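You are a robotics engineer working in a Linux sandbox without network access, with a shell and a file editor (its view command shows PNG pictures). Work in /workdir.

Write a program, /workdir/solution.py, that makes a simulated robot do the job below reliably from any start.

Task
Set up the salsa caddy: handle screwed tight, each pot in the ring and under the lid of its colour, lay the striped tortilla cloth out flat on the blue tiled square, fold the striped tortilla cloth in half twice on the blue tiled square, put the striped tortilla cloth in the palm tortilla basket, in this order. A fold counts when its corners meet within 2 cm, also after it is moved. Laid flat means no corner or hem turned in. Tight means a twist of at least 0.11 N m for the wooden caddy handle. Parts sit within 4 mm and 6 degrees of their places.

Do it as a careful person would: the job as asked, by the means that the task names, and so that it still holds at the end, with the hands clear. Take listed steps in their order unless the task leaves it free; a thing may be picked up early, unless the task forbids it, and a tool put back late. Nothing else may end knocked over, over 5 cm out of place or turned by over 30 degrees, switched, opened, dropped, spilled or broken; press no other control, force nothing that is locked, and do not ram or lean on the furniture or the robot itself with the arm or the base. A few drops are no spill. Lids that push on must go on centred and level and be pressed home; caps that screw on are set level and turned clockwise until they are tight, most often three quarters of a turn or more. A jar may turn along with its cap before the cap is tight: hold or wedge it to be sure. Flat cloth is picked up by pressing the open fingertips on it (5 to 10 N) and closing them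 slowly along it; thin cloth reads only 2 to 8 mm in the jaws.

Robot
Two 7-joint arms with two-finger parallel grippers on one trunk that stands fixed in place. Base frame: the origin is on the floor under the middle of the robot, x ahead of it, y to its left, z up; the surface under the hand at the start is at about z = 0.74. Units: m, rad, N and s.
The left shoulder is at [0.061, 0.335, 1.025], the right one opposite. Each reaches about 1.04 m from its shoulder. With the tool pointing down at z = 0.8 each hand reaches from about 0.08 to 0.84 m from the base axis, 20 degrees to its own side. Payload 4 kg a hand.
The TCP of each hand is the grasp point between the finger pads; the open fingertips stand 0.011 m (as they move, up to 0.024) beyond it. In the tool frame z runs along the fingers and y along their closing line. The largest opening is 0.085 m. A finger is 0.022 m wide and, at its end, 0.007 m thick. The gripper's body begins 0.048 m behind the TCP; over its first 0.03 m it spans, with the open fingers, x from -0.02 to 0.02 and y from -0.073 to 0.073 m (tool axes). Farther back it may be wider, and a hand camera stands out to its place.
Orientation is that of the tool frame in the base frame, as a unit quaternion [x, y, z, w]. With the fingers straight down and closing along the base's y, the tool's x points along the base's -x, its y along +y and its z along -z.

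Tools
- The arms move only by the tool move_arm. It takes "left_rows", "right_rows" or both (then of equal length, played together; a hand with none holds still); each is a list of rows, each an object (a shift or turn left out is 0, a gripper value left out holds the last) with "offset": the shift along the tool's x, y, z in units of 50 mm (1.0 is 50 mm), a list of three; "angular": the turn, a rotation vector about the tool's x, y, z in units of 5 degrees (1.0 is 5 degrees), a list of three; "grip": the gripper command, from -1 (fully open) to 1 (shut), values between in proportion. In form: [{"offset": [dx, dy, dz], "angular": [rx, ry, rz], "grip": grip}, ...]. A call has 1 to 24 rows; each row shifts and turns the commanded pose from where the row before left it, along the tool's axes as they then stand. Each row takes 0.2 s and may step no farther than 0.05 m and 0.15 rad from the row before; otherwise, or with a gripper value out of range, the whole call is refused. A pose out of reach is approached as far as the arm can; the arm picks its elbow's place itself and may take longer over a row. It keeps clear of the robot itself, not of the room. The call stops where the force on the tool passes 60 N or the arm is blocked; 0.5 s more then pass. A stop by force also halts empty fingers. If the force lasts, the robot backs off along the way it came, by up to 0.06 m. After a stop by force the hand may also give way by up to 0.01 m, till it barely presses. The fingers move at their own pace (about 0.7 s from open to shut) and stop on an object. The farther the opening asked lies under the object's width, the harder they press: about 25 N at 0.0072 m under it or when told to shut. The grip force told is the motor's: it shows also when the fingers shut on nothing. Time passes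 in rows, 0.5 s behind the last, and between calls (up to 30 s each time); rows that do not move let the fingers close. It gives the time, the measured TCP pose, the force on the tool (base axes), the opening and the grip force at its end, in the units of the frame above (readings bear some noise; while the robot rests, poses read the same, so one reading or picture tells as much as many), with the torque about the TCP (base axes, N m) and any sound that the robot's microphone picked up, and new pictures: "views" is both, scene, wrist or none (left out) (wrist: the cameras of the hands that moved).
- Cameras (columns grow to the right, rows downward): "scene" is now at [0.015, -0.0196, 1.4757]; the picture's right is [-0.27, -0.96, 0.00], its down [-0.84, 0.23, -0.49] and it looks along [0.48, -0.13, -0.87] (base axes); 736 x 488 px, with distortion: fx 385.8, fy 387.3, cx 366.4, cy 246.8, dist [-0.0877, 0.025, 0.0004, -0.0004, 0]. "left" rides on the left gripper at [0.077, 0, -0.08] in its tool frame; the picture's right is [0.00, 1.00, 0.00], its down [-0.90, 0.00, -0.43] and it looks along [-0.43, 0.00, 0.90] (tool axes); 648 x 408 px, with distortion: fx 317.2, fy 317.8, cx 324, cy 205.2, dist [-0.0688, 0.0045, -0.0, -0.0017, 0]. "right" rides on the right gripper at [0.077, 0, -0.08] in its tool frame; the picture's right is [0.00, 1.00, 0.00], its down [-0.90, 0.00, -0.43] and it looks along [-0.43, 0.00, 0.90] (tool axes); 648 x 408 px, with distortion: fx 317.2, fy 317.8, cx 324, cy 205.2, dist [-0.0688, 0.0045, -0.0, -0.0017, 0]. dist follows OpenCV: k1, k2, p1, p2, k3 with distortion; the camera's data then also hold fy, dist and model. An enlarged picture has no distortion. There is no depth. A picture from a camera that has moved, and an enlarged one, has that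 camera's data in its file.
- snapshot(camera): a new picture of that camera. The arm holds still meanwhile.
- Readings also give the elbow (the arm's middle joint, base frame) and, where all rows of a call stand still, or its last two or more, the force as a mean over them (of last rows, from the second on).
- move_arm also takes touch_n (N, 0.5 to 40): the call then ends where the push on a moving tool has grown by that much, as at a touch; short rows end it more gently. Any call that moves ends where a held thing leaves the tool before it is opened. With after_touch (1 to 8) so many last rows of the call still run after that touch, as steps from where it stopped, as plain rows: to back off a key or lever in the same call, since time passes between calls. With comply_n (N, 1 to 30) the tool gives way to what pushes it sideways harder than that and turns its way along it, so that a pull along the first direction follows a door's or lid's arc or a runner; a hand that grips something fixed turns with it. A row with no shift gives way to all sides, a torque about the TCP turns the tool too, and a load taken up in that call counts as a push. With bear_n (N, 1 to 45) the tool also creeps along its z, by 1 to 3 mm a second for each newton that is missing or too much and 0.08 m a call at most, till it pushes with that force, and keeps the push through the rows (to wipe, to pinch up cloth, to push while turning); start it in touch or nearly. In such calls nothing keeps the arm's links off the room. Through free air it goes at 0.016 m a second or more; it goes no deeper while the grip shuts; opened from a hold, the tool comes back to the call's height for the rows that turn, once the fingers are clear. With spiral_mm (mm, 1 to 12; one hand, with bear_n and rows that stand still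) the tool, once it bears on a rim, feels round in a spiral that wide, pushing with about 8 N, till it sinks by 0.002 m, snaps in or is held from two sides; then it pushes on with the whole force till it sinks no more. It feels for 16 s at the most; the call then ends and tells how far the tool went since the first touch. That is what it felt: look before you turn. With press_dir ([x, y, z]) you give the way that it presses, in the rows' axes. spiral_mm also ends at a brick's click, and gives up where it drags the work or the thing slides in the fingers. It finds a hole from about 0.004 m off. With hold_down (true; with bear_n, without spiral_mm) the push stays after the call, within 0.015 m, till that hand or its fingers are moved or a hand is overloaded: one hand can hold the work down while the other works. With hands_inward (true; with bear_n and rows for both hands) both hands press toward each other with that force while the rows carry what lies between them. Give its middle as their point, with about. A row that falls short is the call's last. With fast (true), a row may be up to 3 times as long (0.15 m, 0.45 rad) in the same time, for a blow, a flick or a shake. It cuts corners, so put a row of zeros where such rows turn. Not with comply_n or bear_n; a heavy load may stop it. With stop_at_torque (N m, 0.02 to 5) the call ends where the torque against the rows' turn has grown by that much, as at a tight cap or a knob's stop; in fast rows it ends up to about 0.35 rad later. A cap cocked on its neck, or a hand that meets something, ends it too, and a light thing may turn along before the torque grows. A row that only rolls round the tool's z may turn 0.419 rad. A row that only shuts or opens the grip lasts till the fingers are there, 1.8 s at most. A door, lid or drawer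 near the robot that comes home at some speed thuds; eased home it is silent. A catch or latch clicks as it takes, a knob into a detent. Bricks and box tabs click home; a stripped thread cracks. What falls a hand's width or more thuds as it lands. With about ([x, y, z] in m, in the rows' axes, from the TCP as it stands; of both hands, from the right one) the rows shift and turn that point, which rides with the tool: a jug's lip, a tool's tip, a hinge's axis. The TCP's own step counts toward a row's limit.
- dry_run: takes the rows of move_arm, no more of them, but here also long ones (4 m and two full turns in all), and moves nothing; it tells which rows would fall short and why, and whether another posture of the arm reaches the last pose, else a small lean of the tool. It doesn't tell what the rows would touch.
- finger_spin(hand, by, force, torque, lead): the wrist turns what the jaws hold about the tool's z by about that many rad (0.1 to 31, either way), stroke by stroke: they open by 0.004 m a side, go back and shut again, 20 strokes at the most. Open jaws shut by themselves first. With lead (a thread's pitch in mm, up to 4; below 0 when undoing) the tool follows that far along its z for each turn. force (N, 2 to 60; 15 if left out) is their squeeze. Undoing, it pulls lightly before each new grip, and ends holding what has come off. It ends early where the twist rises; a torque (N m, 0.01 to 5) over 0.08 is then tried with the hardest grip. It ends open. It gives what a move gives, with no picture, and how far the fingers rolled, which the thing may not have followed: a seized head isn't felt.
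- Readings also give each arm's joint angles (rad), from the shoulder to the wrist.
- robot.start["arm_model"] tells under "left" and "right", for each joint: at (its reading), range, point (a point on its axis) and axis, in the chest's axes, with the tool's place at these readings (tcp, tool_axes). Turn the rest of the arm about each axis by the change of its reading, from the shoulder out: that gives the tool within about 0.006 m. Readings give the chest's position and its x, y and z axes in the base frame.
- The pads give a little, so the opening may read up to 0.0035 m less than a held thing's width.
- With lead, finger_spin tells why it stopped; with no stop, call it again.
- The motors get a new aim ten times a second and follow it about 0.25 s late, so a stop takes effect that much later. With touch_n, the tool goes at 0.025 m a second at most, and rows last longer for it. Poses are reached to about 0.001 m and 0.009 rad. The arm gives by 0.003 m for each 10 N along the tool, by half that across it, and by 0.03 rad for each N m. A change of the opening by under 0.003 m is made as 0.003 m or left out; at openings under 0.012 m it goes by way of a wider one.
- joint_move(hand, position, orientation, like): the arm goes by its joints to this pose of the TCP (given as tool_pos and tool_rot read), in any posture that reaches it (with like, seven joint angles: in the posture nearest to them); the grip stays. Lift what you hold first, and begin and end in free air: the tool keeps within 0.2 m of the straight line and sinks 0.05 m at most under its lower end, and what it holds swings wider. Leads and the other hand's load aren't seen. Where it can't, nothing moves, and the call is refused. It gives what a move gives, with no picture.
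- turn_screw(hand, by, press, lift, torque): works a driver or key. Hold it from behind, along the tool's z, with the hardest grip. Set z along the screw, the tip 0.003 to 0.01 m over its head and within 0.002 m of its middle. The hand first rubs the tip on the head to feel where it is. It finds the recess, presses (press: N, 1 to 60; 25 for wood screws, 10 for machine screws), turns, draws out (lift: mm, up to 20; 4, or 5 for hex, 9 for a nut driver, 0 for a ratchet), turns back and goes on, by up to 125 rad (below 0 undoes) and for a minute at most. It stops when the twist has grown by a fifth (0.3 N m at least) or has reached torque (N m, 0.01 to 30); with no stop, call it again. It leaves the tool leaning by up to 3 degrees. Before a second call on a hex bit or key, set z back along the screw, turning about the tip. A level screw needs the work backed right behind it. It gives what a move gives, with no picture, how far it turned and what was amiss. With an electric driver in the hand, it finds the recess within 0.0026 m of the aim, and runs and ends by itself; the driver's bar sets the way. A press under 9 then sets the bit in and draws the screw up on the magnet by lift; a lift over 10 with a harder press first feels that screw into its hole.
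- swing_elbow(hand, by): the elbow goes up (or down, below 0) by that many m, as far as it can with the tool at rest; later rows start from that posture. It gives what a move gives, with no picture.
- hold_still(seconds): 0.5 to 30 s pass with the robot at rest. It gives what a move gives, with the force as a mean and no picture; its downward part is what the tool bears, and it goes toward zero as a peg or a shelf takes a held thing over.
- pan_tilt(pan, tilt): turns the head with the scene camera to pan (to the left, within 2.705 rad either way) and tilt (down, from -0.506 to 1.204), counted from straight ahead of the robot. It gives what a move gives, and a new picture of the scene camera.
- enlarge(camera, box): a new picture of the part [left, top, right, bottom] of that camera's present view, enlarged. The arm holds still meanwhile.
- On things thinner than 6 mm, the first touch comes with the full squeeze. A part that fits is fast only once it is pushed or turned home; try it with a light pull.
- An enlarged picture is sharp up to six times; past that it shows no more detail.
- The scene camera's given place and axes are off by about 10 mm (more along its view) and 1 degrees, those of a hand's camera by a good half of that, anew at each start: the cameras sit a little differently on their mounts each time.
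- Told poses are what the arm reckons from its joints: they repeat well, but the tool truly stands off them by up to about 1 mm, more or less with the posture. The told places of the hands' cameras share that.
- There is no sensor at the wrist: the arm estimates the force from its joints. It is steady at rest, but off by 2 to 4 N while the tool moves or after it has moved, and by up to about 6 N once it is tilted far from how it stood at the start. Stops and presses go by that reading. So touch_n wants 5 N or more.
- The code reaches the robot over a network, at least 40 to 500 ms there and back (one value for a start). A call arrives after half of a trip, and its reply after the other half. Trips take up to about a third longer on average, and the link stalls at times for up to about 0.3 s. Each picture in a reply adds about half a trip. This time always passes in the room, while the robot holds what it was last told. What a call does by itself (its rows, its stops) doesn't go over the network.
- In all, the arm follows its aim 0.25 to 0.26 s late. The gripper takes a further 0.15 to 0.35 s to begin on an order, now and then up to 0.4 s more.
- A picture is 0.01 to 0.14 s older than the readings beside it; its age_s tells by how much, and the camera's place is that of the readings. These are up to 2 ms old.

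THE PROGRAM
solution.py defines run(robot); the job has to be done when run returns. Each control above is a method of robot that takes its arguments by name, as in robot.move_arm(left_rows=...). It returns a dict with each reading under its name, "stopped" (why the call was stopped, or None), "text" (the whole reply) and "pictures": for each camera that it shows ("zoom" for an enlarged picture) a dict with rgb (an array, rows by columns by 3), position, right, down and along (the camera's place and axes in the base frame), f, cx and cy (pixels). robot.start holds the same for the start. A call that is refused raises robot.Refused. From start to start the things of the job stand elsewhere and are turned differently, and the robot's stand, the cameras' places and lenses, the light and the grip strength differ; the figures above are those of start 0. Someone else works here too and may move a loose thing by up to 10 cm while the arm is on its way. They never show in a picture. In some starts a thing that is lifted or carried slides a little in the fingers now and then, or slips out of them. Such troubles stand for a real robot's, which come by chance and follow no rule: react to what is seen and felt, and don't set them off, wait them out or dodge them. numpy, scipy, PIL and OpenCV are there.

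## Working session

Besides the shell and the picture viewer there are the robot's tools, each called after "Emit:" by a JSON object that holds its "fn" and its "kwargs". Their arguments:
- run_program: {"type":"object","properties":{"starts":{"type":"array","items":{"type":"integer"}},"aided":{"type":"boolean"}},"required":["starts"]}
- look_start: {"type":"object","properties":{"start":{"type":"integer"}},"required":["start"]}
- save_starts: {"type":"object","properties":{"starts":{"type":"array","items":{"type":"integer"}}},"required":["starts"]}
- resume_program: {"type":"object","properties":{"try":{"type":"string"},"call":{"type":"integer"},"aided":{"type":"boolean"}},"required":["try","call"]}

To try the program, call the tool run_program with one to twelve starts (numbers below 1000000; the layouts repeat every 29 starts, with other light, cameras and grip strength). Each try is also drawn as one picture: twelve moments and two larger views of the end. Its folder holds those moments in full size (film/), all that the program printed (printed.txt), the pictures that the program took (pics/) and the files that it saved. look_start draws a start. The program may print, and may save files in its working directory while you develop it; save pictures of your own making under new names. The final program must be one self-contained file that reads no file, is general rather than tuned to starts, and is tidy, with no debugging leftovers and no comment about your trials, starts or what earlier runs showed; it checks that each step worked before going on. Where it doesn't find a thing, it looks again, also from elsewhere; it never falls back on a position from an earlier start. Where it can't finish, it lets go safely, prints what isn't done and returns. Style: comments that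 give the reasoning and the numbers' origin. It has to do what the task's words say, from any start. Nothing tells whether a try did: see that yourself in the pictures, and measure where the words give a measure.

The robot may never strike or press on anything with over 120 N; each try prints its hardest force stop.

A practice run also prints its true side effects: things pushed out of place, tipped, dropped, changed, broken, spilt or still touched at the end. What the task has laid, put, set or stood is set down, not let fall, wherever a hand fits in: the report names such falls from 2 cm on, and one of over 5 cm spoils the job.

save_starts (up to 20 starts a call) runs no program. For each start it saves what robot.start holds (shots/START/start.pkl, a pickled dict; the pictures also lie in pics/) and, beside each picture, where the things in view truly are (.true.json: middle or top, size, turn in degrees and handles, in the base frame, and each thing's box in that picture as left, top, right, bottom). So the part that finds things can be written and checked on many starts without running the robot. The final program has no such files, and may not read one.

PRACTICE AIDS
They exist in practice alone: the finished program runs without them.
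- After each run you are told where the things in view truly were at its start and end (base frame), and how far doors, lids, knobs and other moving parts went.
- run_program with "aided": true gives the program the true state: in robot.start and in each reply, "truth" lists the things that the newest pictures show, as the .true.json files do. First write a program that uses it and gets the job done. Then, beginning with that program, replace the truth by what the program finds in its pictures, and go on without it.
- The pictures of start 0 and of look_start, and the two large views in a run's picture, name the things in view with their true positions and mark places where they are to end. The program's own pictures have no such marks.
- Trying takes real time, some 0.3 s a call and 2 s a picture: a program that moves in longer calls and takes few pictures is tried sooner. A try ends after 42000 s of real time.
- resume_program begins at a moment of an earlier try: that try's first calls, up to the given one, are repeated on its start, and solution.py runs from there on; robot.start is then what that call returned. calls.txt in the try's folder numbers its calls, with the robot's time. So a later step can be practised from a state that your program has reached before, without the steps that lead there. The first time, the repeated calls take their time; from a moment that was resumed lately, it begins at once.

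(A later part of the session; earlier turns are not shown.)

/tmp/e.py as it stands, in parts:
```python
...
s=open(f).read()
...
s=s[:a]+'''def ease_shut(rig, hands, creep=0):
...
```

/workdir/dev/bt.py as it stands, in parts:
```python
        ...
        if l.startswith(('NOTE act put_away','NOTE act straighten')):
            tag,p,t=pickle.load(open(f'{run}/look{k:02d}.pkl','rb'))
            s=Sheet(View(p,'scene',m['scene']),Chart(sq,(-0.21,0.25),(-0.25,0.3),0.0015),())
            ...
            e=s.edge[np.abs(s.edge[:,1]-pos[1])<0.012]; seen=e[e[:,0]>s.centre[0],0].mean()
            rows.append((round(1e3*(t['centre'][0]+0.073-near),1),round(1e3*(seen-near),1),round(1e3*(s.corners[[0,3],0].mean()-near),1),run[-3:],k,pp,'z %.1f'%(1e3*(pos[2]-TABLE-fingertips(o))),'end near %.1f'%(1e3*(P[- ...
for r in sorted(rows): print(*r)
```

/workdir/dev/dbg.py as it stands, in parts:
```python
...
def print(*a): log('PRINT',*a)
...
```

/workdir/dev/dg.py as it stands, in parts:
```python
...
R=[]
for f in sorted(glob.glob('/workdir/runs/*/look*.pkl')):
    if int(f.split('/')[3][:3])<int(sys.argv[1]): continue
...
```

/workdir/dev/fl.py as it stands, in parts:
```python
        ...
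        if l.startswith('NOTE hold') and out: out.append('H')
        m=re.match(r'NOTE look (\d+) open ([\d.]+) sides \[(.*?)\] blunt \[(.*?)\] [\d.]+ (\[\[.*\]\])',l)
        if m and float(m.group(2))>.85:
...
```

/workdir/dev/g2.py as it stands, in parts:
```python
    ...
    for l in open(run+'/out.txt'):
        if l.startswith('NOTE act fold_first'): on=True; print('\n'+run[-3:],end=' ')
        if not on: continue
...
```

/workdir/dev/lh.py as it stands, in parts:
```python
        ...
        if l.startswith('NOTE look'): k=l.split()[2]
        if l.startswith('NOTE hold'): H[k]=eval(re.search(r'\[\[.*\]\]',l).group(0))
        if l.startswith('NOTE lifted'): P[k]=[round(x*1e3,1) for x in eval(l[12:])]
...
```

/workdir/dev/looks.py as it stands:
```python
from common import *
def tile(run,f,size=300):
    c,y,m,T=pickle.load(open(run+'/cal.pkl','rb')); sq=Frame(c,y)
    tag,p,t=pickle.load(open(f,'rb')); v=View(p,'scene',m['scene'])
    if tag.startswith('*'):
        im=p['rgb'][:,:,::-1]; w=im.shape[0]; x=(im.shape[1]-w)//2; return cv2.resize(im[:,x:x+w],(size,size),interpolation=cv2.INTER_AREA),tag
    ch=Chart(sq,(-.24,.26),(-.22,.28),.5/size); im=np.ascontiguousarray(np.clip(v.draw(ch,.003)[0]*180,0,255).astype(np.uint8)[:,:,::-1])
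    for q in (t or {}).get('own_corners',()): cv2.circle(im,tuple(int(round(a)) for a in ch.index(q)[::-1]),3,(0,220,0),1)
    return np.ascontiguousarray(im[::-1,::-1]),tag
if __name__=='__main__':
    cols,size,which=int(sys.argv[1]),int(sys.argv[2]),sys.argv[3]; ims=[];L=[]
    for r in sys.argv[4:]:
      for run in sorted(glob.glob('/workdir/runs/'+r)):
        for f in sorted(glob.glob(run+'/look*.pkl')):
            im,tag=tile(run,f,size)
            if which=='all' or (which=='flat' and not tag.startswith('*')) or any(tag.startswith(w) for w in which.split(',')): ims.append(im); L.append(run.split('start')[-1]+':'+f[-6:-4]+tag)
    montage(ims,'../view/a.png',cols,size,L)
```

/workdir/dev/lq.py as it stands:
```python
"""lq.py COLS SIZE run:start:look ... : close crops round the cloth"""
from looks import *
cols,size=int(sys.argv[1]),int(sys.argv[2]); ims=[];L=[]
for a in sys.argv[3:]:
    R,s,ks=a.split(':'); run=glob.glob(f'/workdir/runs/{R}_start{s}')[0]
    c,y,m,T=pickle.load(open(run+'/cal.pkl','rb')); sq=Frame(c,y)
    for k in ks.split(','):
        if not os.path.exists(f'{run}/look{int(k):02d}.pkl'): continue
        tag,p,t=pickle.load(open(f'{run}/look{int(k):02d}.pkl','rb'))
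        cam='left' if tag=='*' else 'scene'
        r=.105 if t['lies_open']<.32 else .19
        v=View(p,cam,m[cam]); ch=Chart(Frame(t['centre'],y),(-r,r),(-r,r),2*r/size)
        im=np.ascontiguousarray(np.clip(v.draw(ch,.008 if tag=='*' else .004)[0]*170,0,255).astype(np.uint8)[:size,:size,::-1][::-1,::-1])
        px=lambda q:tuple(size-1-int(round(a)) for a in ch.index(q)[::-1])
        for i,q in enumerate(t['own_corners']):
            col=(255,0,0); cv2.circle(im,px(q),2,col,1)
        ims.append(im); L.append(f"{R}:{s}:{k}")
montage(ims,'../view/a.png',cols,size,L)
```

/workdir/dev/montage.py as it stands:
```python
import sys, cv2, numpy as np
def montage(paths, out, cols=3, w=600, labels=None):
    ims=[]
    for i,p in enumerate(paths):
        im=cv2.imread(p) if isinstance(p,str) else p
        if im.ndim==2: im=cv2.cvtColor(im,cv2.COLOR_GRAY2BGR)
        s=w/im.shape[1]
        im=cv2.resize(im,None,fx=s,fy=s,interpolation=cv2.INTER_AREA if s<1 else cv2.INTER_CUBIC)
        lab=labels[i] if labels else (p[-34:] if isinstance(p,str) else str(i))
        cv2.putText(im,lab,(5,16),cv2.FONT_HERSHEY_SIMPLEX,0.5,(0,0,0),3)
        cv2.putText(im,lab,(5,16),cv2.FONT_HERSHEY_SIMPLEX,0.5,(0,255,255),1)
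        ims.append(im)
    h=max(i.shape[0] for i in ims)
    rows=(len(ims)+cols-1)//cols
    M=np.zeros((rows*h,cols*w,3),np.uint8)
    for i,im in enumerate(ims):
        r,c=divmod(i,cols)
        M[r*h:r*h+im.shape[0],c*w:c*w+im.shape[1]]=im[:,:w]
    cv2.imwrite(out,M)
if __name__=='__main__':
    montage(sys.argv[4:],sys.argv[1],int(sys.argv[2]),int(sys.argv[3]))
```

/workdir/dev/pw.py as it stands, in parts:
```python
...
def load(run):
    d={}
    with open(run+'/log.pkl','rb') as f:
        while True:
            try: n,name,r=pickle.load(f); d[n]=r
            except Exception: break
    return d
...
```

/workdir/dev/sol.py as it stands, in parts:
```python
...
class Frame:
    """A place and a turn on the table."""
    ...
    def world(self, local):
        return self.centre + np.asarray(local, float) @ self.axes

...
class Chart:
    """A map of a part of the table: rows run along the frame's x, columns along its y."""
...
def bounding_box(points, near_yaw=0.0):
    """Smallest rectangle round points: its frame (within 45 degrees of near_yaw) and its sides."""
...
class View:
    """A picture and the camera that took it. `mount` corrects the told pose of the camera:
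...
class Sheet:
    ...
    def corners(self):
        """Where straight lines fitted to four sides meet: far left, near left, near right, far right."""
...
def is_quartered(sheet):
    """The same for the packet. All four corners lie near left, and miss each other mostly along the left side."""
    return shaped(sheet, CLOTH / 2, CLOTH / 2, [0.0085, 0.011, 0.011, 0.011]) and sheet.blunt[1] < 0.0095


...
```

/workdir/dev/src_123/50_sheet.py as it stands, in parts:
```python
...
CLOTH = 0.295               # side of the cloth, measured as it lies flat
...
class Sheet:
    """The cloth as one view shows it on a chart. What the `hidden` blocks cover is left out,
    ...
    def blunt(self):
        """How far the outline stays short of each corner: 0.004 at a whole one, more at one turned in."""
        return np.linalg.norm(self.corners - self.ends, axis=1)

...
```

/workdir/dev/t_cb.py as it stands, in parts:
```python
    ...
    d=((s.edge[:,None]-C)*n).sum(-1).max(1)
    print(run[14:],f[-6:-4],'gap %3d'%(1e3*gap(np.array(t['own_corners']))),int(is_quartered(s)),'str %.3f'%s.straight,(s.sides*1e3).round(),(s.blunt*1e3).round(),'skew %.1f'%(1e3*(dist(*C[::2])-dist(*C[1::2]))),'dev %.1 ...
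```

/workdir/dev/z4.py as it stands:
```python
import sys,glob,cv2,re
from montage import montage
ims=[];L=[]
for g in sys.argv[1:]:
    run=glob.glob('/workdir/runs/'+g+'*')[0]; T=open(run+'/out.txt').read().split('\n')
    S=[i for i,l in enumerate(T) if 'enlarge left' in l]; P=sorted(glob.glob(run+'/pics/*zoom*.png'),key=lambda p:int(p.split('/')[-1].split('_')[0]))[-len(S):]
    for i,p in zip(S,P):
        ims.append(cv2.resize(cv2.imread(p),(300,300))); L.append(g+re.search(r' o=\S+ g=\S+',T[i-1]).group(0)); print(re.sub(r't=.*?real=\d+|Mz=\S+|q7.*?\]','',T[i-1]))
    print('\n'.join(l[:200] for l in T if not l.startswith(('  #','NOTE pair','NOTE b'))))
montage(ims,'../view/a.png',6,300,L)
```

Emit:
{"fn": "resume_program", "kwargs": {"try": "123_start278", "call": 145, "aided": true}}

```text
start 278: the program ran to its end; ended at 391 s after 31 calls; force stops 0; side effects: none; picture: runs/129_start278/film.png
truly, at the start (base frame, m): stone caddy base middle [0.546, -0.374, 0.756], turned 176.0 degrees; red salsa pot middle [0.387, -0.33, 0.769], turned 163.0 degrees; red pot lid middle [0.286, -0.434, 0.763], turned -91.0 degrees; green salsa pot middle [0.366, -0.435, 0.769], turned -91.0 degrees; green pot lid middle [0.279, -0.573, 0.763], turned -56.0 degrees; white cream pot middle [0.365, -0.513, 0.769], turned -91.0 degrees; white pot lid middle [0.283, -0.349, 0.763], turned -58.0 degrees; wooden caddy handle middle [0.355, -0.591, 0.81], turned -91.0 degrees; striped tortilla cloth middle [0.617, 0.272, 0.758], its own corners [[0.746, 0.277, 0.743], [0.654, 0.31, 0.741], [0.538, 0.228, 0.741], [0.678, 0.244, 0.774]], 20% lying open; blue tiled square top [0.415, -0.12, 0.74], turned 90.0 degrees; tortilla basket top [0.332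, 0.186, 0.745], turned -96.0 degrees; palm tortilla basket middle [0.332, 0.186, 0.76], turned -96.0 degrees; purple prep board middle [0.326, -0.471, 0.744], turned -91.0 degrees; caddy leaflet middle [0.814, -0.194, 0.873], turned -81.0 degrees
truly, at the end (base frame, m): stone caddy base middle [0.546, -0.374, 0.756], turned 176.0 degrees; red salsa pot middle [0.387, -0.33, 0.769], turned 163.0 degrees; red pot lid middle [0.286, -0.434, 0.763], turned -91.0 degrees; green salsa pot middle [0.366, -0.435, 0.769], turned -91.0 degrees; green pot lid middle [0.279, -0.573, 0.763], turned -56.0 degrees; white cream pot middle [0.365, -0.513, 0.769], turned -91.0 degrees; white pot lid middle [0.283, -0.349, 0.763], turned -58.0 degrees; wooden caddy handle middle [0.355, -0.591, 0.81], turned -91.0 degrees; striped tortilla cloth middle [0.336, 0.187, 0.748], its own corners [[0.268, 0.258, 0.749], [0.272, 0.26, 0.746], [0.269, 0.263, 0.747], [0.267, 0.254, 0.747]], 26% lying open; blue tiled square top [0.415, -0.12, 0.74], turned 90.0 degrees; tortilla basket top [0.332, 0.186, 0.745], turned -96.0 degrees; palm tortilla basket middle [0.332, 0.186, 0.76], turned -96.0 degrees; purple prep board middle [0.326, -0.471, 0.744], turned -91.0 degrees
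```

```bash
cd /workdir/dev; timeout 60 python3 z4.py 129; grep -A8 "NOTE pair" /workdir/runs/129*/out.txt | cut -c1-140; ls /workdir/runs/129*/pics/*.png /workdir/runs/129*/film | tr '\n' ' '
```

```text
  #15 move_arm  {'bear_n': 5} l[1] p=[0.4444, -0.0966, 0.7674] F=[-0.4, -1.5, 6.5]  o=0.0115 g=0.2   
  #17 move_arm   l[8] p=[0.4386, -0.0955, 0.7685] F=[-0.5, -2.2, 1.0]  o=0.0029 g=30.6   
P {'go': 1}
NOTE look 1 open 0.26 str 0.93 sides [153. 153. 149. 143.] blunt [2. 5. 5. 2.] 0.27 [[-92, 95, 3], [-81, 102, 1], [-93, 100, 2], [-94, 90, 1]]
NOTE pinch [0.0029] [30.6]
PEEK [[-96, 96, 3], [-84, 103, 1], [-96, 101, 2], [-97, 91, 1]]
NOTE lifted [0.0029]
PEEK [[-225, 385, 63], [-202, 383, 62], [-208, 382, 54], [-222, 378, 58]]
NOTE look 2 open 0.26 str 0.94 sides [150. 151. 146. 147.] blunt [3. 4. 1. 2.] 0.26 [[-147, 378, 9], [-143, 380, 6], [-146, 383, 7], [-148, 374, 7]]

NOTE pair [ 0.4685 -0.0973 -0.0225  0.1435  0.004   0.06  ] () 0.0985
  #8 move_arm t=353.1 real=10  l[24] p=[0.4716, -0.0983, 0.8576] F=[-1.3, -1.4, 0.9] Mz=0.07 o=0.0449 g=0.1 q7=0.578 e=[0.3449, 0.1569, 1.28
  #9 move_arm t=354.5 real=12  l[4] p=[0.4719, -0.0985, 0.7683] F=[-1.1, -1.7, 0.7] Mz=0.02 o=0.0449 g=0.1 q7=0.555 e=[0.366, 0.1399, 1.2423
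  #10 move_arm t=355.9 real=15 {'bear_n': 7.5} l[4] p=[0.4725, -0.0986, 0.7626] F=[-2.0, 0.7, 8.1] Mz=0.06 o=0.0456 g=1.2 q7=0.55 e=[0.3671,
  #11 move_arm t=357.3 real=20 {'bear_n': 7.5} l[4] p=[0.4723, -0.0986, 0.7627] F=[-1.8, 0.4, 7.3] Mz=0.05 o=0.0451 g=1.5 q7=0.55 e=[0.3671,
  #12 move_arm t=359.1 real=25 {'bear_n': 7.5} l[6] p=[0.4597, -0.098, 0.7652] F=[2.2, -1.5, 7.6] Mz=-0.1 o=0.0216 g=1.6 q7=0.534 e=[0.3629,
  #13 move_arm t=360.9 real=30 {'bear_n': 6} l[6] p=[0.4464, -0.097, 0.7676] F=[-0.8, -2.2, 5.6] Mz=-0.06 o=0.0216 g=0.4 q7=0.124 e=[0.27, 0
  #14 move_arm t=361.9 real=33 {'bear_n': 5} l[2] p=[0.4456, -0.0966, 0.7685] F=[0.1, -1.8, 5.8] Mz=0.02 o=0.0161 g=0.7 q7=0.028 e=[0.2499, 
  #15 move_arm t=363.2 real=37 {'bear_n': 5} l[1] p=[0.4444, -0.0966, 0.7674] F=[-0.4, -1.5, 6.5] Mz=-0.01 o=0.0115 g=0.2 q7=0.108 e=[0.268,
/workdir/runs/129_start278/pics/181_scene.png /workdir/runs/129_start278/pics/183_zoom.png /workdir/runs/129_start278/pics/185_zoom.png /workdir/runs/129_start278/pics/186_zoom.png /workdir/runs/129_start278/pics/187_zoom.png /workdir/runs/129_start278/pics/197_zoom.png /workdir/runs/129_start278/pics/199_zoom.png /workdir/runs/129_start278/pics/200_left.png /workdir/runs/129_start278/pics/204_left.png /workdir/runs/129_start278/pics/213_left.png  /workdir/runs/129_start278/film: 00_341s.png 01_341s.png 02_345s.png 03_345s.png 04_345s.png 05_363s.png 06_363s.png 07_383s.png 08_383s.png 09_383s.png 10_391s.png 11_391s.png 
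```

View /workdir/view/a.png

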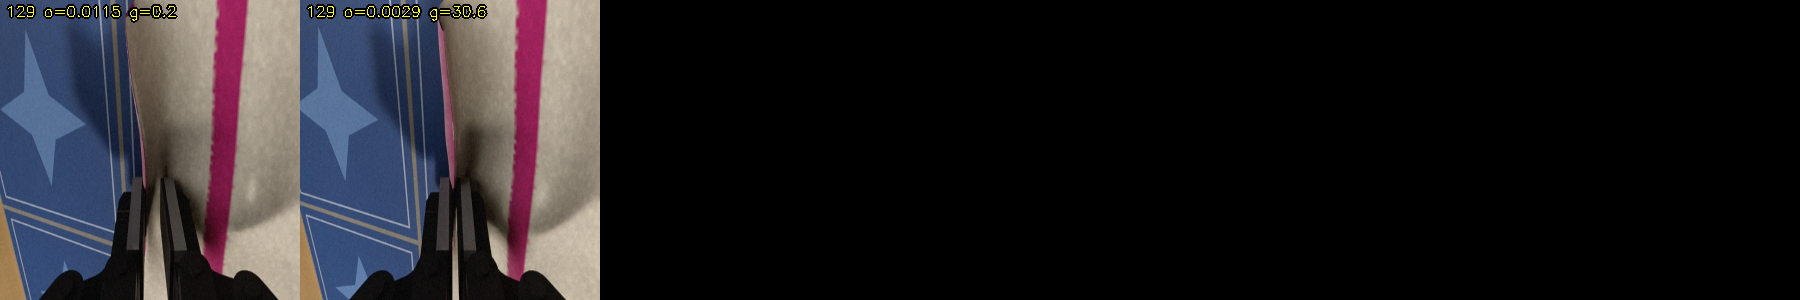

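```bash
cd /workdir/dev; sed -n '190,228p' src/50_sheet.py; python3 build.py; cat > bk.py <<'E'
from looks import *
rows=[]
for f in sorted(glob.glob('/workdir/runs/*/look*.pkl')):
    run=os.path.dirname(f)
    if int(run[14:17])<84 or os.path.getsize(f)>900000: continue
    tag,p,t=pickle.load(open(f,'rb'))
    if tag!='*' or not t or t['lies_open']>.3: continue
    c,y,m,T=pickle.load(open(run+'/cal.pkl','rb'))
    o=np.array(t['own_corners']); g3=np.linalg.norm(o[:,None]-o,axis=2).max(); g2=np.linalg.norm(o[:,None,:2]-o[:,:2],axis=2).max()
    if g2>.06 or 'palm tortilla basket' not in T: continue
    b=T['palm tortilla basket']; yaw=np.radians([v for k,v in b.items() if 'turn' in k or 'yaw' in k][0]+90)
    try: s=Sheet(View(p,'left',m['left']),Chart(Frame(b['centre'],yaw),(-.105,.105),(-.105,.105),.001),(),0.01,fabric_on_weave)
    except Trouble: continue
    fr,size=bounding_box(s.edge,yaw); fill=s.open*CLOTH**2/size.prod()
    near=np.linalg.norm(s.edge-fr.world(size/2*[-1,1]),axis=1).min()
    rows.append((round(g2*1e3),round(g3*1e3),f[14:-4].replace('_start',':').replace('/look',':'),int(is_quartered(s) and s.straight>=.925),'str %.3f'%s.straight,(s.sides*1e3).round().astype(int),'bl %.1f'%(s.blunt[1]*1e3),'box',(size*1e3).round().astype(int),'fill %.3f'%fill,'near %.1f'%(near*1e3),'hem %.2f'%np.median(s.hem)))
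for r in sorted(rows,key=lambda r:r[0]): print(*r)
E
timeout 250 python3 bk.py
```

```text
    def blunt(self):
        """How far the outline stays short of each corner: 0.004 at a whole one, more at one turned in."""
        return np.linalg.norm(self.corners - self.ends, axis=1)

    @property
    def straight(self):
        """How well the stripes keep to straight lines at their true spacing: 0.94 if they do, less
        by 0.08 if they stray by 4 mm."""
        across = toward(np.radians(np.arange(0, 180, 0.5)))
        return np.abs(np.exp(2j * np.pi / STRIPE_PITCH * self.chart.xy[self.stripes] @ across).mean(axis=0)).max()

    def pinch_place(self, tip, along):
        """The place nearest to a tip at which jaws that close across `along` stand well within the
        outline. A hem that gets into the jaws is squeezed into a lasting curl."""
        near, inset = tip.point, INSET + 0.006 * (1 - tip.true)
        cells = self.chart.xy[self.mask & (np.linalg.norm(self.chart.xy - near, axis=-1) < 0.075)]
        margins = Frame((0, 0), heading(along)).world([(x, y) for x in (-0.011, 0.011) for y in (-0.03, 0.03)]
                                                      + [(-inset, 0), (inset, 0)])
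        outside = (1 - self.chart.read(self.mask, cells[:, None] + margins)).sum(axis=1)
        return cells[np.argmin(np.linalg.norm(cells - near, axis=1) + 0.02 * outside)]

    def handholds(self):
        """Pairs of places to hang the cloth up by, each with a mark and the direction in which the
        rest of the cloth lies. Best is a whole hem with its two corners. Hung by part of a hem, the
        cloth comes down with the next hem in the open, and two corners are neighbours two times in three."""
        for first, second in itertools.permutations(self.tips, 2):
            length = (second.index - first.index) % len(self.edge)
            chord = dist(first.point, second.point)
            if not 0.115 < chord < 1.1 * CLOTH:
                continue
            hem = ramp(np.roll(self.hem, -first.index)[12:length - 12].mean(), 0.0, 0.75)
            hem *= ramp(chord * 1000 / length, 0.8, 0.94)
            mark = max(hem, 0.3) * min(chord / CLOTH, 1) + 0.25 * (first.true + second.true)
            along = second.point - first.point
            if hem > 0.3 or first.index < second.index:
                places = [self.pinch_place(tip, along) for tip in (first, second)]
                yield mark, places, toward(heading(along) + np.pi / 2) if hem > 0.3 else unit(self.centre - np.mean(places, axis=0))


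3 10 118:130:03 1 str 0.955 [150 149 141 147] bl 1.6 box [150 150] fill 0.965 near 2.1 hem 0.92
3 6 120:226:17 1 str 0.952 [151 147 148 147] bl 2.2 box [152 149] fill 0.987 near 3.0 hem 0.93
3 5 123:314:22 1 str 0.951 [150 147 147 147] bl 1.8 box [151 148] fill 0.985 near 3.1 hem 0.94
4 9 105:214:11 1 str 0.955 [148 148 148 146] bl 1.9 box [150 149] fill 0.988 near 2.8 hem 0.92
4 5 120:226:39 1 str 0.952 [151 151 148 147] bl 3.5 box [151 152] fill 0.978 near 4.0 hem 0.91
6 10 114:130:02 1 str 0.951 [146 151 146 146] bl 2.8 box [149 152] fill 0.965 near 2.8 hem 0.91
6 6 120:221:10 1 str 0.945 [151 148 147 147] bl 2.5 box [152 150] fill 0.976 near 3.1 hem 0.93
7 8 105:210:17 1 str 0.947 [148 151 148 146] bl 2.7 box [151 151] fill 0.978 near 3.0 hem 0.94
7 9 123:249:30 1 str 0.937 [149 146 146 149] bl 2.0 box [150 150] fill 0.977 near 4.5 hem 0.89
8 20 120:215:43 1 str 0.941 [149 150 149 145] bl 4.7 box [151 150] fill 0.982 near 5.3 hem 0.94
8 13 120:222:38 1 str 0.944 [149 150 146 146] bl 3.5 box [153 151] fill 0.958 near 5.3 hem 0.88
8 9 123:304:10 1 str 0.942 [150 153 149 147] bl 3.9 box [151 154] fill 0.973 near 4.2 hem 0.92
9 13 092:130:06 1 str 0.948 [149 154 146 143] bl 3.7 box [150 154] fill 0.959 near 3.6 hem 0.89
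9 9 093:193:12 1 str 0.953 [149 151 145 148] bl 1.9 box [152 154] fill 0.944 near 4.4 hem 0.85
9 10 123:277:09 1 str 0.946 [150 150 149 148] bl 3.0 box [152 150] fill 0.984 near 3.3 hem 0.92
9 9 123:314:11 1 str 0.951 [151 150 146 144] bl 4.1 box [151 151] fill 0.971 near 4.1 hem 0.94
9 9 129:278:02 1 str 0.943 [150 151 146 146] bl 4.3 box [151 152] fill 0.974 near 4.9 hem 0.88
10 16 123:285:36 1 str 0.955 [149 148 147 147] bl 2.8 box [150 149] fill 0.983 near 4.0 hem 0.92
11 13 120:223:40 1 str 0.950 [151 150 145 146] bl 2.4 box [152 155] fill 0.947 near 2.6 hem 0.90
11 11 123:278:09 1 str 0.948 [151 148 145 146] bl 4.6 box [153 150] fill 0.966 near 5.9 hem 0.90
11 17 123:285:26 1 str 0.953 [148 147 146 148] bl 2.8 box [149 150] fill 0.981 near 4.0 hem 0.92
13 14 120:221:30 0 str 0.896 [154 150 145 142] bl 3.7 box [153 152] fill 0.943 near 4.0 hem 0.75
13 14 123:256:22 1 str 0.946 [151 148 148 147] bl 4.2 box [152 149] fill 0.990 near 4.1 hem 0.91
13 13 123:306:09 1 str 0.953 [148 154 149 143] bl 6.4 box [150 154] fill 0.958 near 6.3 hem 0.93
17 19 112:130:02 1 str 0.932 [148 151 148 146] bl 4.7 box [150 153] fill 0.958 near 6.2 hem 0.91
17 18 120:224:15 0 str 0.912 [151 161 150 135] bl 3.2 box [154 169] fill 0.871 near 5.8 hem 0.71
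17 17 123:246:14 0 str 0.883 [149 150 145 144] bl 3.4 box [152 150] fill 0.954 near 3.9 hem 0.65
17 17 123:256:12 0 str 0.905 [150 153 146 144] bl 5.9 box [151 152] fill 0.963 near 5.2 hem 0.83
18 20 123:304:33 1 str 0.951 [149 151 148 146] bl 3.4 box [153 152] fill 0.958 near 4.8 hem 0.92
19 19 105:209:24 0 str 0.905 [150 152 149 145] bl 4.1 box [151 153] fill 0.971 near 5.3 hem 0.76
20 22 120:225:63 0 str 0.909 [147 167 148 135] bl 7.0 box [150 166] fill 0.892 near 9.8 hem 0.55
20 21 123:246:34 0 str 0.883 [159 162 147 135] bl 12.7 box [158 163] fill 0.882 near 11.8 hem 0.67
21 22 120:216:27 0 str 0.910 [156 160 142 141] bl 10.5 box [159 165] fill 0.862 near 11.9 hem 0.65
22 22 110:130:02 0 str 0.909 [148 149 149 150] bl 3.0 box [151 153] fill 0.964 near 5.4 hem 0.86
23 24 093:197:11 0 str 0.934 [150 158 139 144] bl 13.0 box [151 158] fill 0.914 near 12.0 hem 0.87
24 24 104:199:09 0 str 0.945 [147 163 156 141] bl 2.9 box [154 160] fill 0.919 near 7.7 hem 0.89
25 25 104:219:27 0 str 0.946 [150 159 149 142] bl 8.5 box [152 158] fill 0.941 near 8.2 hem 0.83
28 29 093:186:10 0 str 0.829 [150 151 147 143] bl 6.7 box [150 150] fill 0.973 near 5.7 hem 0.55
28 30 123:285:11 0 str 0.770 [152 147 149 146] bl 2.2 box [154 149] fill 0.969 near 4.8 hem 0.52
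32 33 104:200:17 0 str 0.917 [153 142 146 147] bl 4.8 box [155 149] fill 0.951 near 8.0 hem 0.78
33 33 128:278:02 1 str 0.928 [152 156 146 145] bl 8.1 box [153 161] fill 0.924 near 11.7 hem 0.63
38 39 123:248:14 0 str 0.907 [162 160 142 145] bl 14.0 box [159 161] fill 0.902 near 12.4 hem 0.76
38 38 123:249:15 0 str 0.847 [156 174 142 131] bl 15.2 box [156 178] fill 0.813 near 16.9 hem 0.47
40 40 091:130:05 0 str 0.808 [157 175 146 148] bl 25.5 box [156 170] fill 0.896 near 20.5 hem 0.53
41 41 115:130:02 0 str 0.934 [152 148 145 146] bl 11.3 box [157 149] fill 0.932 near 11.3 hem 0.80
42 43 121:130:04 0 str 0.672 [152 176 147 141] bl 29.3 box [151 169] fill 0.896 near 23.6 hem 0.53
44 44 104:217:15 0 str 0.830 [156 173 148 140] bl 18.8 box [158 168] fill 0.884 near 14.8 hem 0.69
45 46 093:194:15 0 str 0.939 [148 153 154 146] bl 13.1 box [154 158] fill 0.922 near 11.7 hem 0.80
45 46 113:130:02 0 str 0.847 [166 177 138 141] bl 25.5 box [158 168] fill 0.881 near 18.5 hem 0.68
48 50 104:205:16 0 str 0.823 [164 181 147 137] bl 25.4 box [178 188] fill 0.742 near 28.6 hem 0.54
50 51 104:202:09 1 str 0.952 [146 154 145 145] bl 6.6 box [149 155] fill 0.953 near 9.4 hem 0.92
```

```bash
cd /workdir/dev; timeout 200 python3 lq.py 8 230 123:246:7,8 123:249:7,8,23,24 123:256:30,31 123:277:31,32,37,38 123:278:18,19 123:285:20,21
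```

```text
(no output)
```

View /workdir/view/a.png

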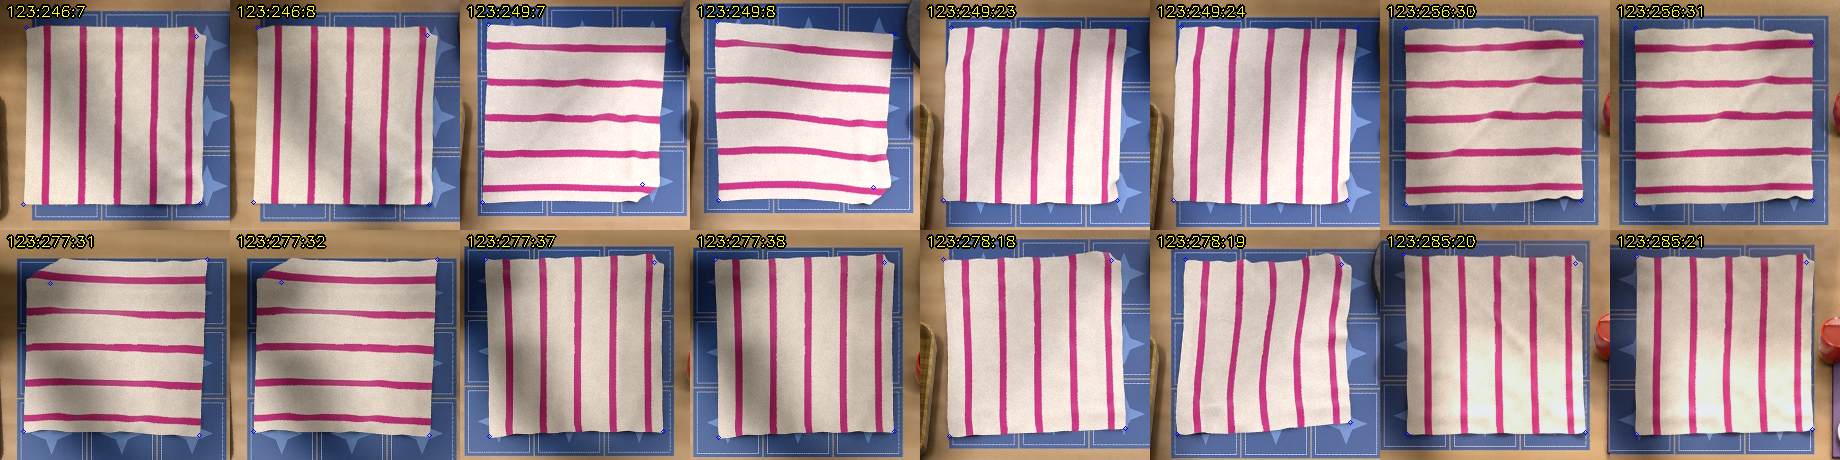

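```bash
cd /workdir/dev; cat > ea.py <<'E'
from looks import *
import re
for run in sorted(glob.glob('/workdir/runs/'+sys.argv[1])):
    c,y,m,T=pickle.load(open(run+'/cal.pkl','rb')); sq=Frame(c,y); out=[]; show=False
    for l in open(run+'/out.txt'):
        if l.startswith('NOTE look'):
            k=int(l.split()[2]); mm=re.search(r'open ([\d.]+)',l); show=bool(mm) and float(mm.group(1))>.93
            if not show: continue
            tag,p,t=pickle.load(open(f'{run}/look{k:02d}.pkl','rb'))
            s=Sheet(View(p,'scene',m['scene']),Chart(sq,(-0.21,0.25),(-0.19,0.21),0.0015),())
            o=np.array(t['own_corners']); d=np.linalg.norm(s.corners[:,None]-o[:,:2],axis=2); j=d.argmin(1)
            out.append('|%d'%k+''.join(' c%d:%d,z%d,b%.0f'%(i,d[i,j[i]]*1e3,(o[j[i],2]-.74)*1e3,s.blunt[i]*1e3) for i in range(4) if d[i,j[i]]>.014))
        if show and l.startswith('NOTE act') and not l.strip().endswith('x') and l[9]!='f': out.append(l[9:11].replace('i2','FOLD'))
        if show and l.startswith('NOTE hold'): out.append('H')
    print(run[-3:],' '.join(out))
E
timeout 250 python3 ea.py '123*'
```

```text
246 |5 c3:21,z1,b12 S1 |6 c3:14,z1,b9 S4 |7 c3:17,z1,b11 W3 |8 c3:18,z1,b11 H |9 FOLD |26 S4 |27 H |28 S1 |29 S4 |30 FOLD |38 c1:21,z1,b13 S1 |39 c1:21,z1,b14 S0
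248 |9 c3:20,z1,b7 S1 |10 FOLD |21 c1:19,z1,b6 S4 |22 c1:22,z1,b9 H |23 S1 |24 FOLD
249 |5 c0:63,z7,b1 c2:36,z2,b18 c3:57,z1,b3 S0 |6 c2:36,z2,b18 S4 |7 c2:35,z2,b17 W2 |9 S1 |10 S4 |11 FOLD |22 S3 |23 W0 |24 H H |25 S1 |26 S4 |27 FOLD
256 |7 S0 |8 S2 |9 FOLD |16 c0:19,z23,b5 S3 |17 S0 |18 FOLD |27 c3:25,z1,b7 S3 |28 c3:20,z1,b8 S0 |29 c3:17,z1,b2 S4 |30 c3:19,z1,b7 W3 |31 c3:19,z1,b7 H |32 S4 |33 FOLD
275 |4 S0 |5 H |6 S1 |7 FOLD |10 S4 |11 H |12 FOLD |24 S1 |25 S4 |26 c3:14,z11,b9 FOLD |35 S1 |36 S4 |37 FOLD
277 |4 S0 |5 S2 |6 FOLD |16 S1 |17 FOLD |28 c0:44,z1,b16 S0 |29 c0:52,z1,b24 S3 |31 c0:53,z1,b25 W0 |32 c0:53,z1,b25 H |33 c3:19,z0,b15 S1 |34 c3:18,z0,b14 S3 |35 c3:19,z0,b14 S2 |36 c3:17,z0,b12 S4 |37 c3:16,z1,b12 W3 |38 c3:16,z1,b11 H |39 S4 |40 FOLD
278 |4 H |5 FOLD |15 c3:27,z1,b20 S3 |16 c3:19,z1,b14 S1 |17 c3:17,z1,b12 S4 |18 c3:17,z1,b12 W3 |20 S4 |21 FOLD
285 |5 S0 |6 FOLD |17 c3:20,z1,b12 S3 |18 c3:20,z1,b13 S1 |19 c3:20,z1,b11 S4 |20 c3:17,z1,b10 W3 |21 c3:18,z1,b8 S0 |22 FOLD |30 S1 |31 S0 |32 S2 |33 FOLD
304 |6 S4 |7 FOLD |26 S0 |27 H |28 S4 |29 FOLD
306 |5 S2 |6 FOLD |19 c1:14,z8,b10 S0 |20 S2 |21 S1 |22 S4 |23 FOLD
307 |6 S1 |7 FOLD
314 |5 c2:31,z4,b31 H |6 S4 |7 S0 |8 FOLD |16 S2 |17 S0 |18 S4 |19 FOLD |26 S1 |27 S4 |28 FOLD
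```

```bash
cd /workdir/dev; timeout 280 python3 ea.py '120*' > /tmp/ea120.txt; awk '{n=gsub(/ c[0-3]:/,"&"); if(n>11) print}' /tmp/ea120.txt; grep -oE "c[0-3]:[0-9]+,z-?[0-9]+,b[0-9]+ FOLD" /tmp/ea120.txt | tr '\n' ' '; grep -o FOLD /tmp/ea120.txt | wc -l
```

```text
221 |3 S0 |4 S4 |5 S3 |6 |22 c3:25,z1,b13 S3 |23 c3:18,z1,b7 S2 |24 c3:15,z1,b4 S1 |25 S4 |26 |39 c2:16,z9,b11 S0 |40 c2:15,z9,b9 H |41 c1:15,z8,b13 S2 |42 c1:15,z8,b12 S0 |43 c1:16,z8,b12 S1 |44 c1:16,z9,b13 H |46 c2:16,z9,b10 S0 |47 c2:15,z9,b10 S1 |48 c2:15,z8,b11 H |49 c3:16,z14,b7 S4 |50 c3:15,z9,b8
223 |8 c1:23,z20,b17 S2 |9 c1:20,z20,b16 S1 |10 c1:20,z20,b18 H |11 c2:16,z20,b21 S2 |12 c2:18,z9,b15 S1 |13 c2:17,z10,b14 S4 |14 c2:17,z10,b14 H |15 c1:19,z10,b14 S1 |16 c1:19,z11,b14 H |17 c2:19,z11,b16 S1 |18 c2:17,z10,b14 S2 |19 c2:19,z10,b15 H |20 c3:20,z14,b11 S2 |21 c3:20,z9,b12 H |22 c0:17,z11,b8 |32 c3:16,z14,b11 S0 |33 S1 |34 S2 |35 c3:14,z11,b8 S4 |36 c3:14,z9,b8 |52 c1:18,z12,b11 S3 |53 c1:17,z12,b11 S4 EN
224 |9 S3 |10 S4 |11 |20 S1 |21 S4 |22 |35 c0:22,z18,b16 c2:16,z18,b18 S2 |36 c0:22,z18,b16 S3 |37 c0:22,z9,b16 S0 |38 c0:19,z9,b12 H |39 c1:20,z10,b15 S0 |40 c1:20,z12,b16 S1 |41 c1:18,z10,b14 S3 |42 c1:16,z10,b12 S4 |43 c1:16,z9,b12 H |44 c2:22,z9,b13 S1 |45 c2:20,z12,b13 S4 |46 c2:19,z12,b12 H |47 c3:17,z12,b8 S4 |48 c3:19,z10,b10 |55 c2:15,z14,b11 S3 |56 c2:16,z15,b11 S1 |57 c2:14,z13,b10 EN
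225 |5 |10 c2:26,z18,b22 S2 |11 c2:19,z18,b14 S1 |12 c2:17,z9,b12 S4 |13 c2:15,z9,b11 H |14 c1:20,z9,b14 S0 |15 c1:22,z10,b16 S1 |16 c1:21,z9,b15 H |17 c2:20,z9,b14 S1 |18 c2:19,z9,b15 S4 |19 c2:17,z9,b12 H |20 c1:22,z9,b16 S0 |21 c1:21,z9,b14 S1 |22 c1:20,z12,b15 H |23 c2:18,z13,b13 S1 |24 c2:18,z9,b13 S2 |25 c2:16,z13,b13 H |26 c1:21,z13,b16 S0 |27 c1:21,z9,b15 S1 |28 c1:20,z13,b15 H |29 c2:18,z13,b14 S1 |30 c2:18,z9,b13 H |31 c1:21,z9,b15 S0 |32 c1:22,z10,b15 S1 |33 c1:19,z9,b14 H |34 c2:18,z9,b13 S1 |35 c2:19,z9,b13 H |36 c1:20,z10,b14 S1 |37 c1:20,z9,b14 S0 |38 c1:21,z10,b15 H |39 c1:20,z10,b14 S1 |40 c1:21,z9,b14 S0 |41 c1:20,z9,b14 S4 |42 c1:16,z9,b10 H |43 c0:23,z10,b12 S3 |44 c0:17,z9,b8 S0 |45 c0:19,z10,b10 S4 |46 c0:18,z10,b9 |55 c3:16,z17,b8 S3 |56 c3:15,z13,b8 S2 |57 c3:17,z12,b9 S4 |58 c3:19,z10,b10 H |59 c0:20,z10,b9
232 |4 c1:47,z1,b27 c3:18,z1,b21 H |5 c3:27,z12,b15 S2 |6 |21 c3:35,z1,b17 S3 |22 c3:34,z1,b15 H |23 S1 |24 |29 c3:27,z15,b11 S2 |30 c3:23,z9,b11 S0 |31 c3:23,z9,b10 S3 |32 c3:23,z8,b11 S4 |33 c3:22,z9,b10 H |34 c2:25,z9,b16 S2 |35 c2:20,z10,b13 S1 |36 c2:20,z13,b14 H |37 c1:21,z13,b16 S1 |38 c1:20,z10,b15 H |39 c2:20,z10,b14 S2 |40 c2:20,z10,b14 S1 |41 c2:19,z9,b13 H |42 c1:22,z9,b16 S1 |43 c1:20,z10,b14 H |44 c2:20,z10,b14 S1 |45 c2:20,z9,b14 S2 |46 c2:23,z11,b16 H |47 c2:22,z11,b15 S1 |48 c2:21,z9,b15 S2 |49 c2:20,z12,b13 H |50 c1:22,z12,b17 S1 |51 c1:20,z9,b15 S0 |52 c1:21,z11,b15 H EN
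0
```

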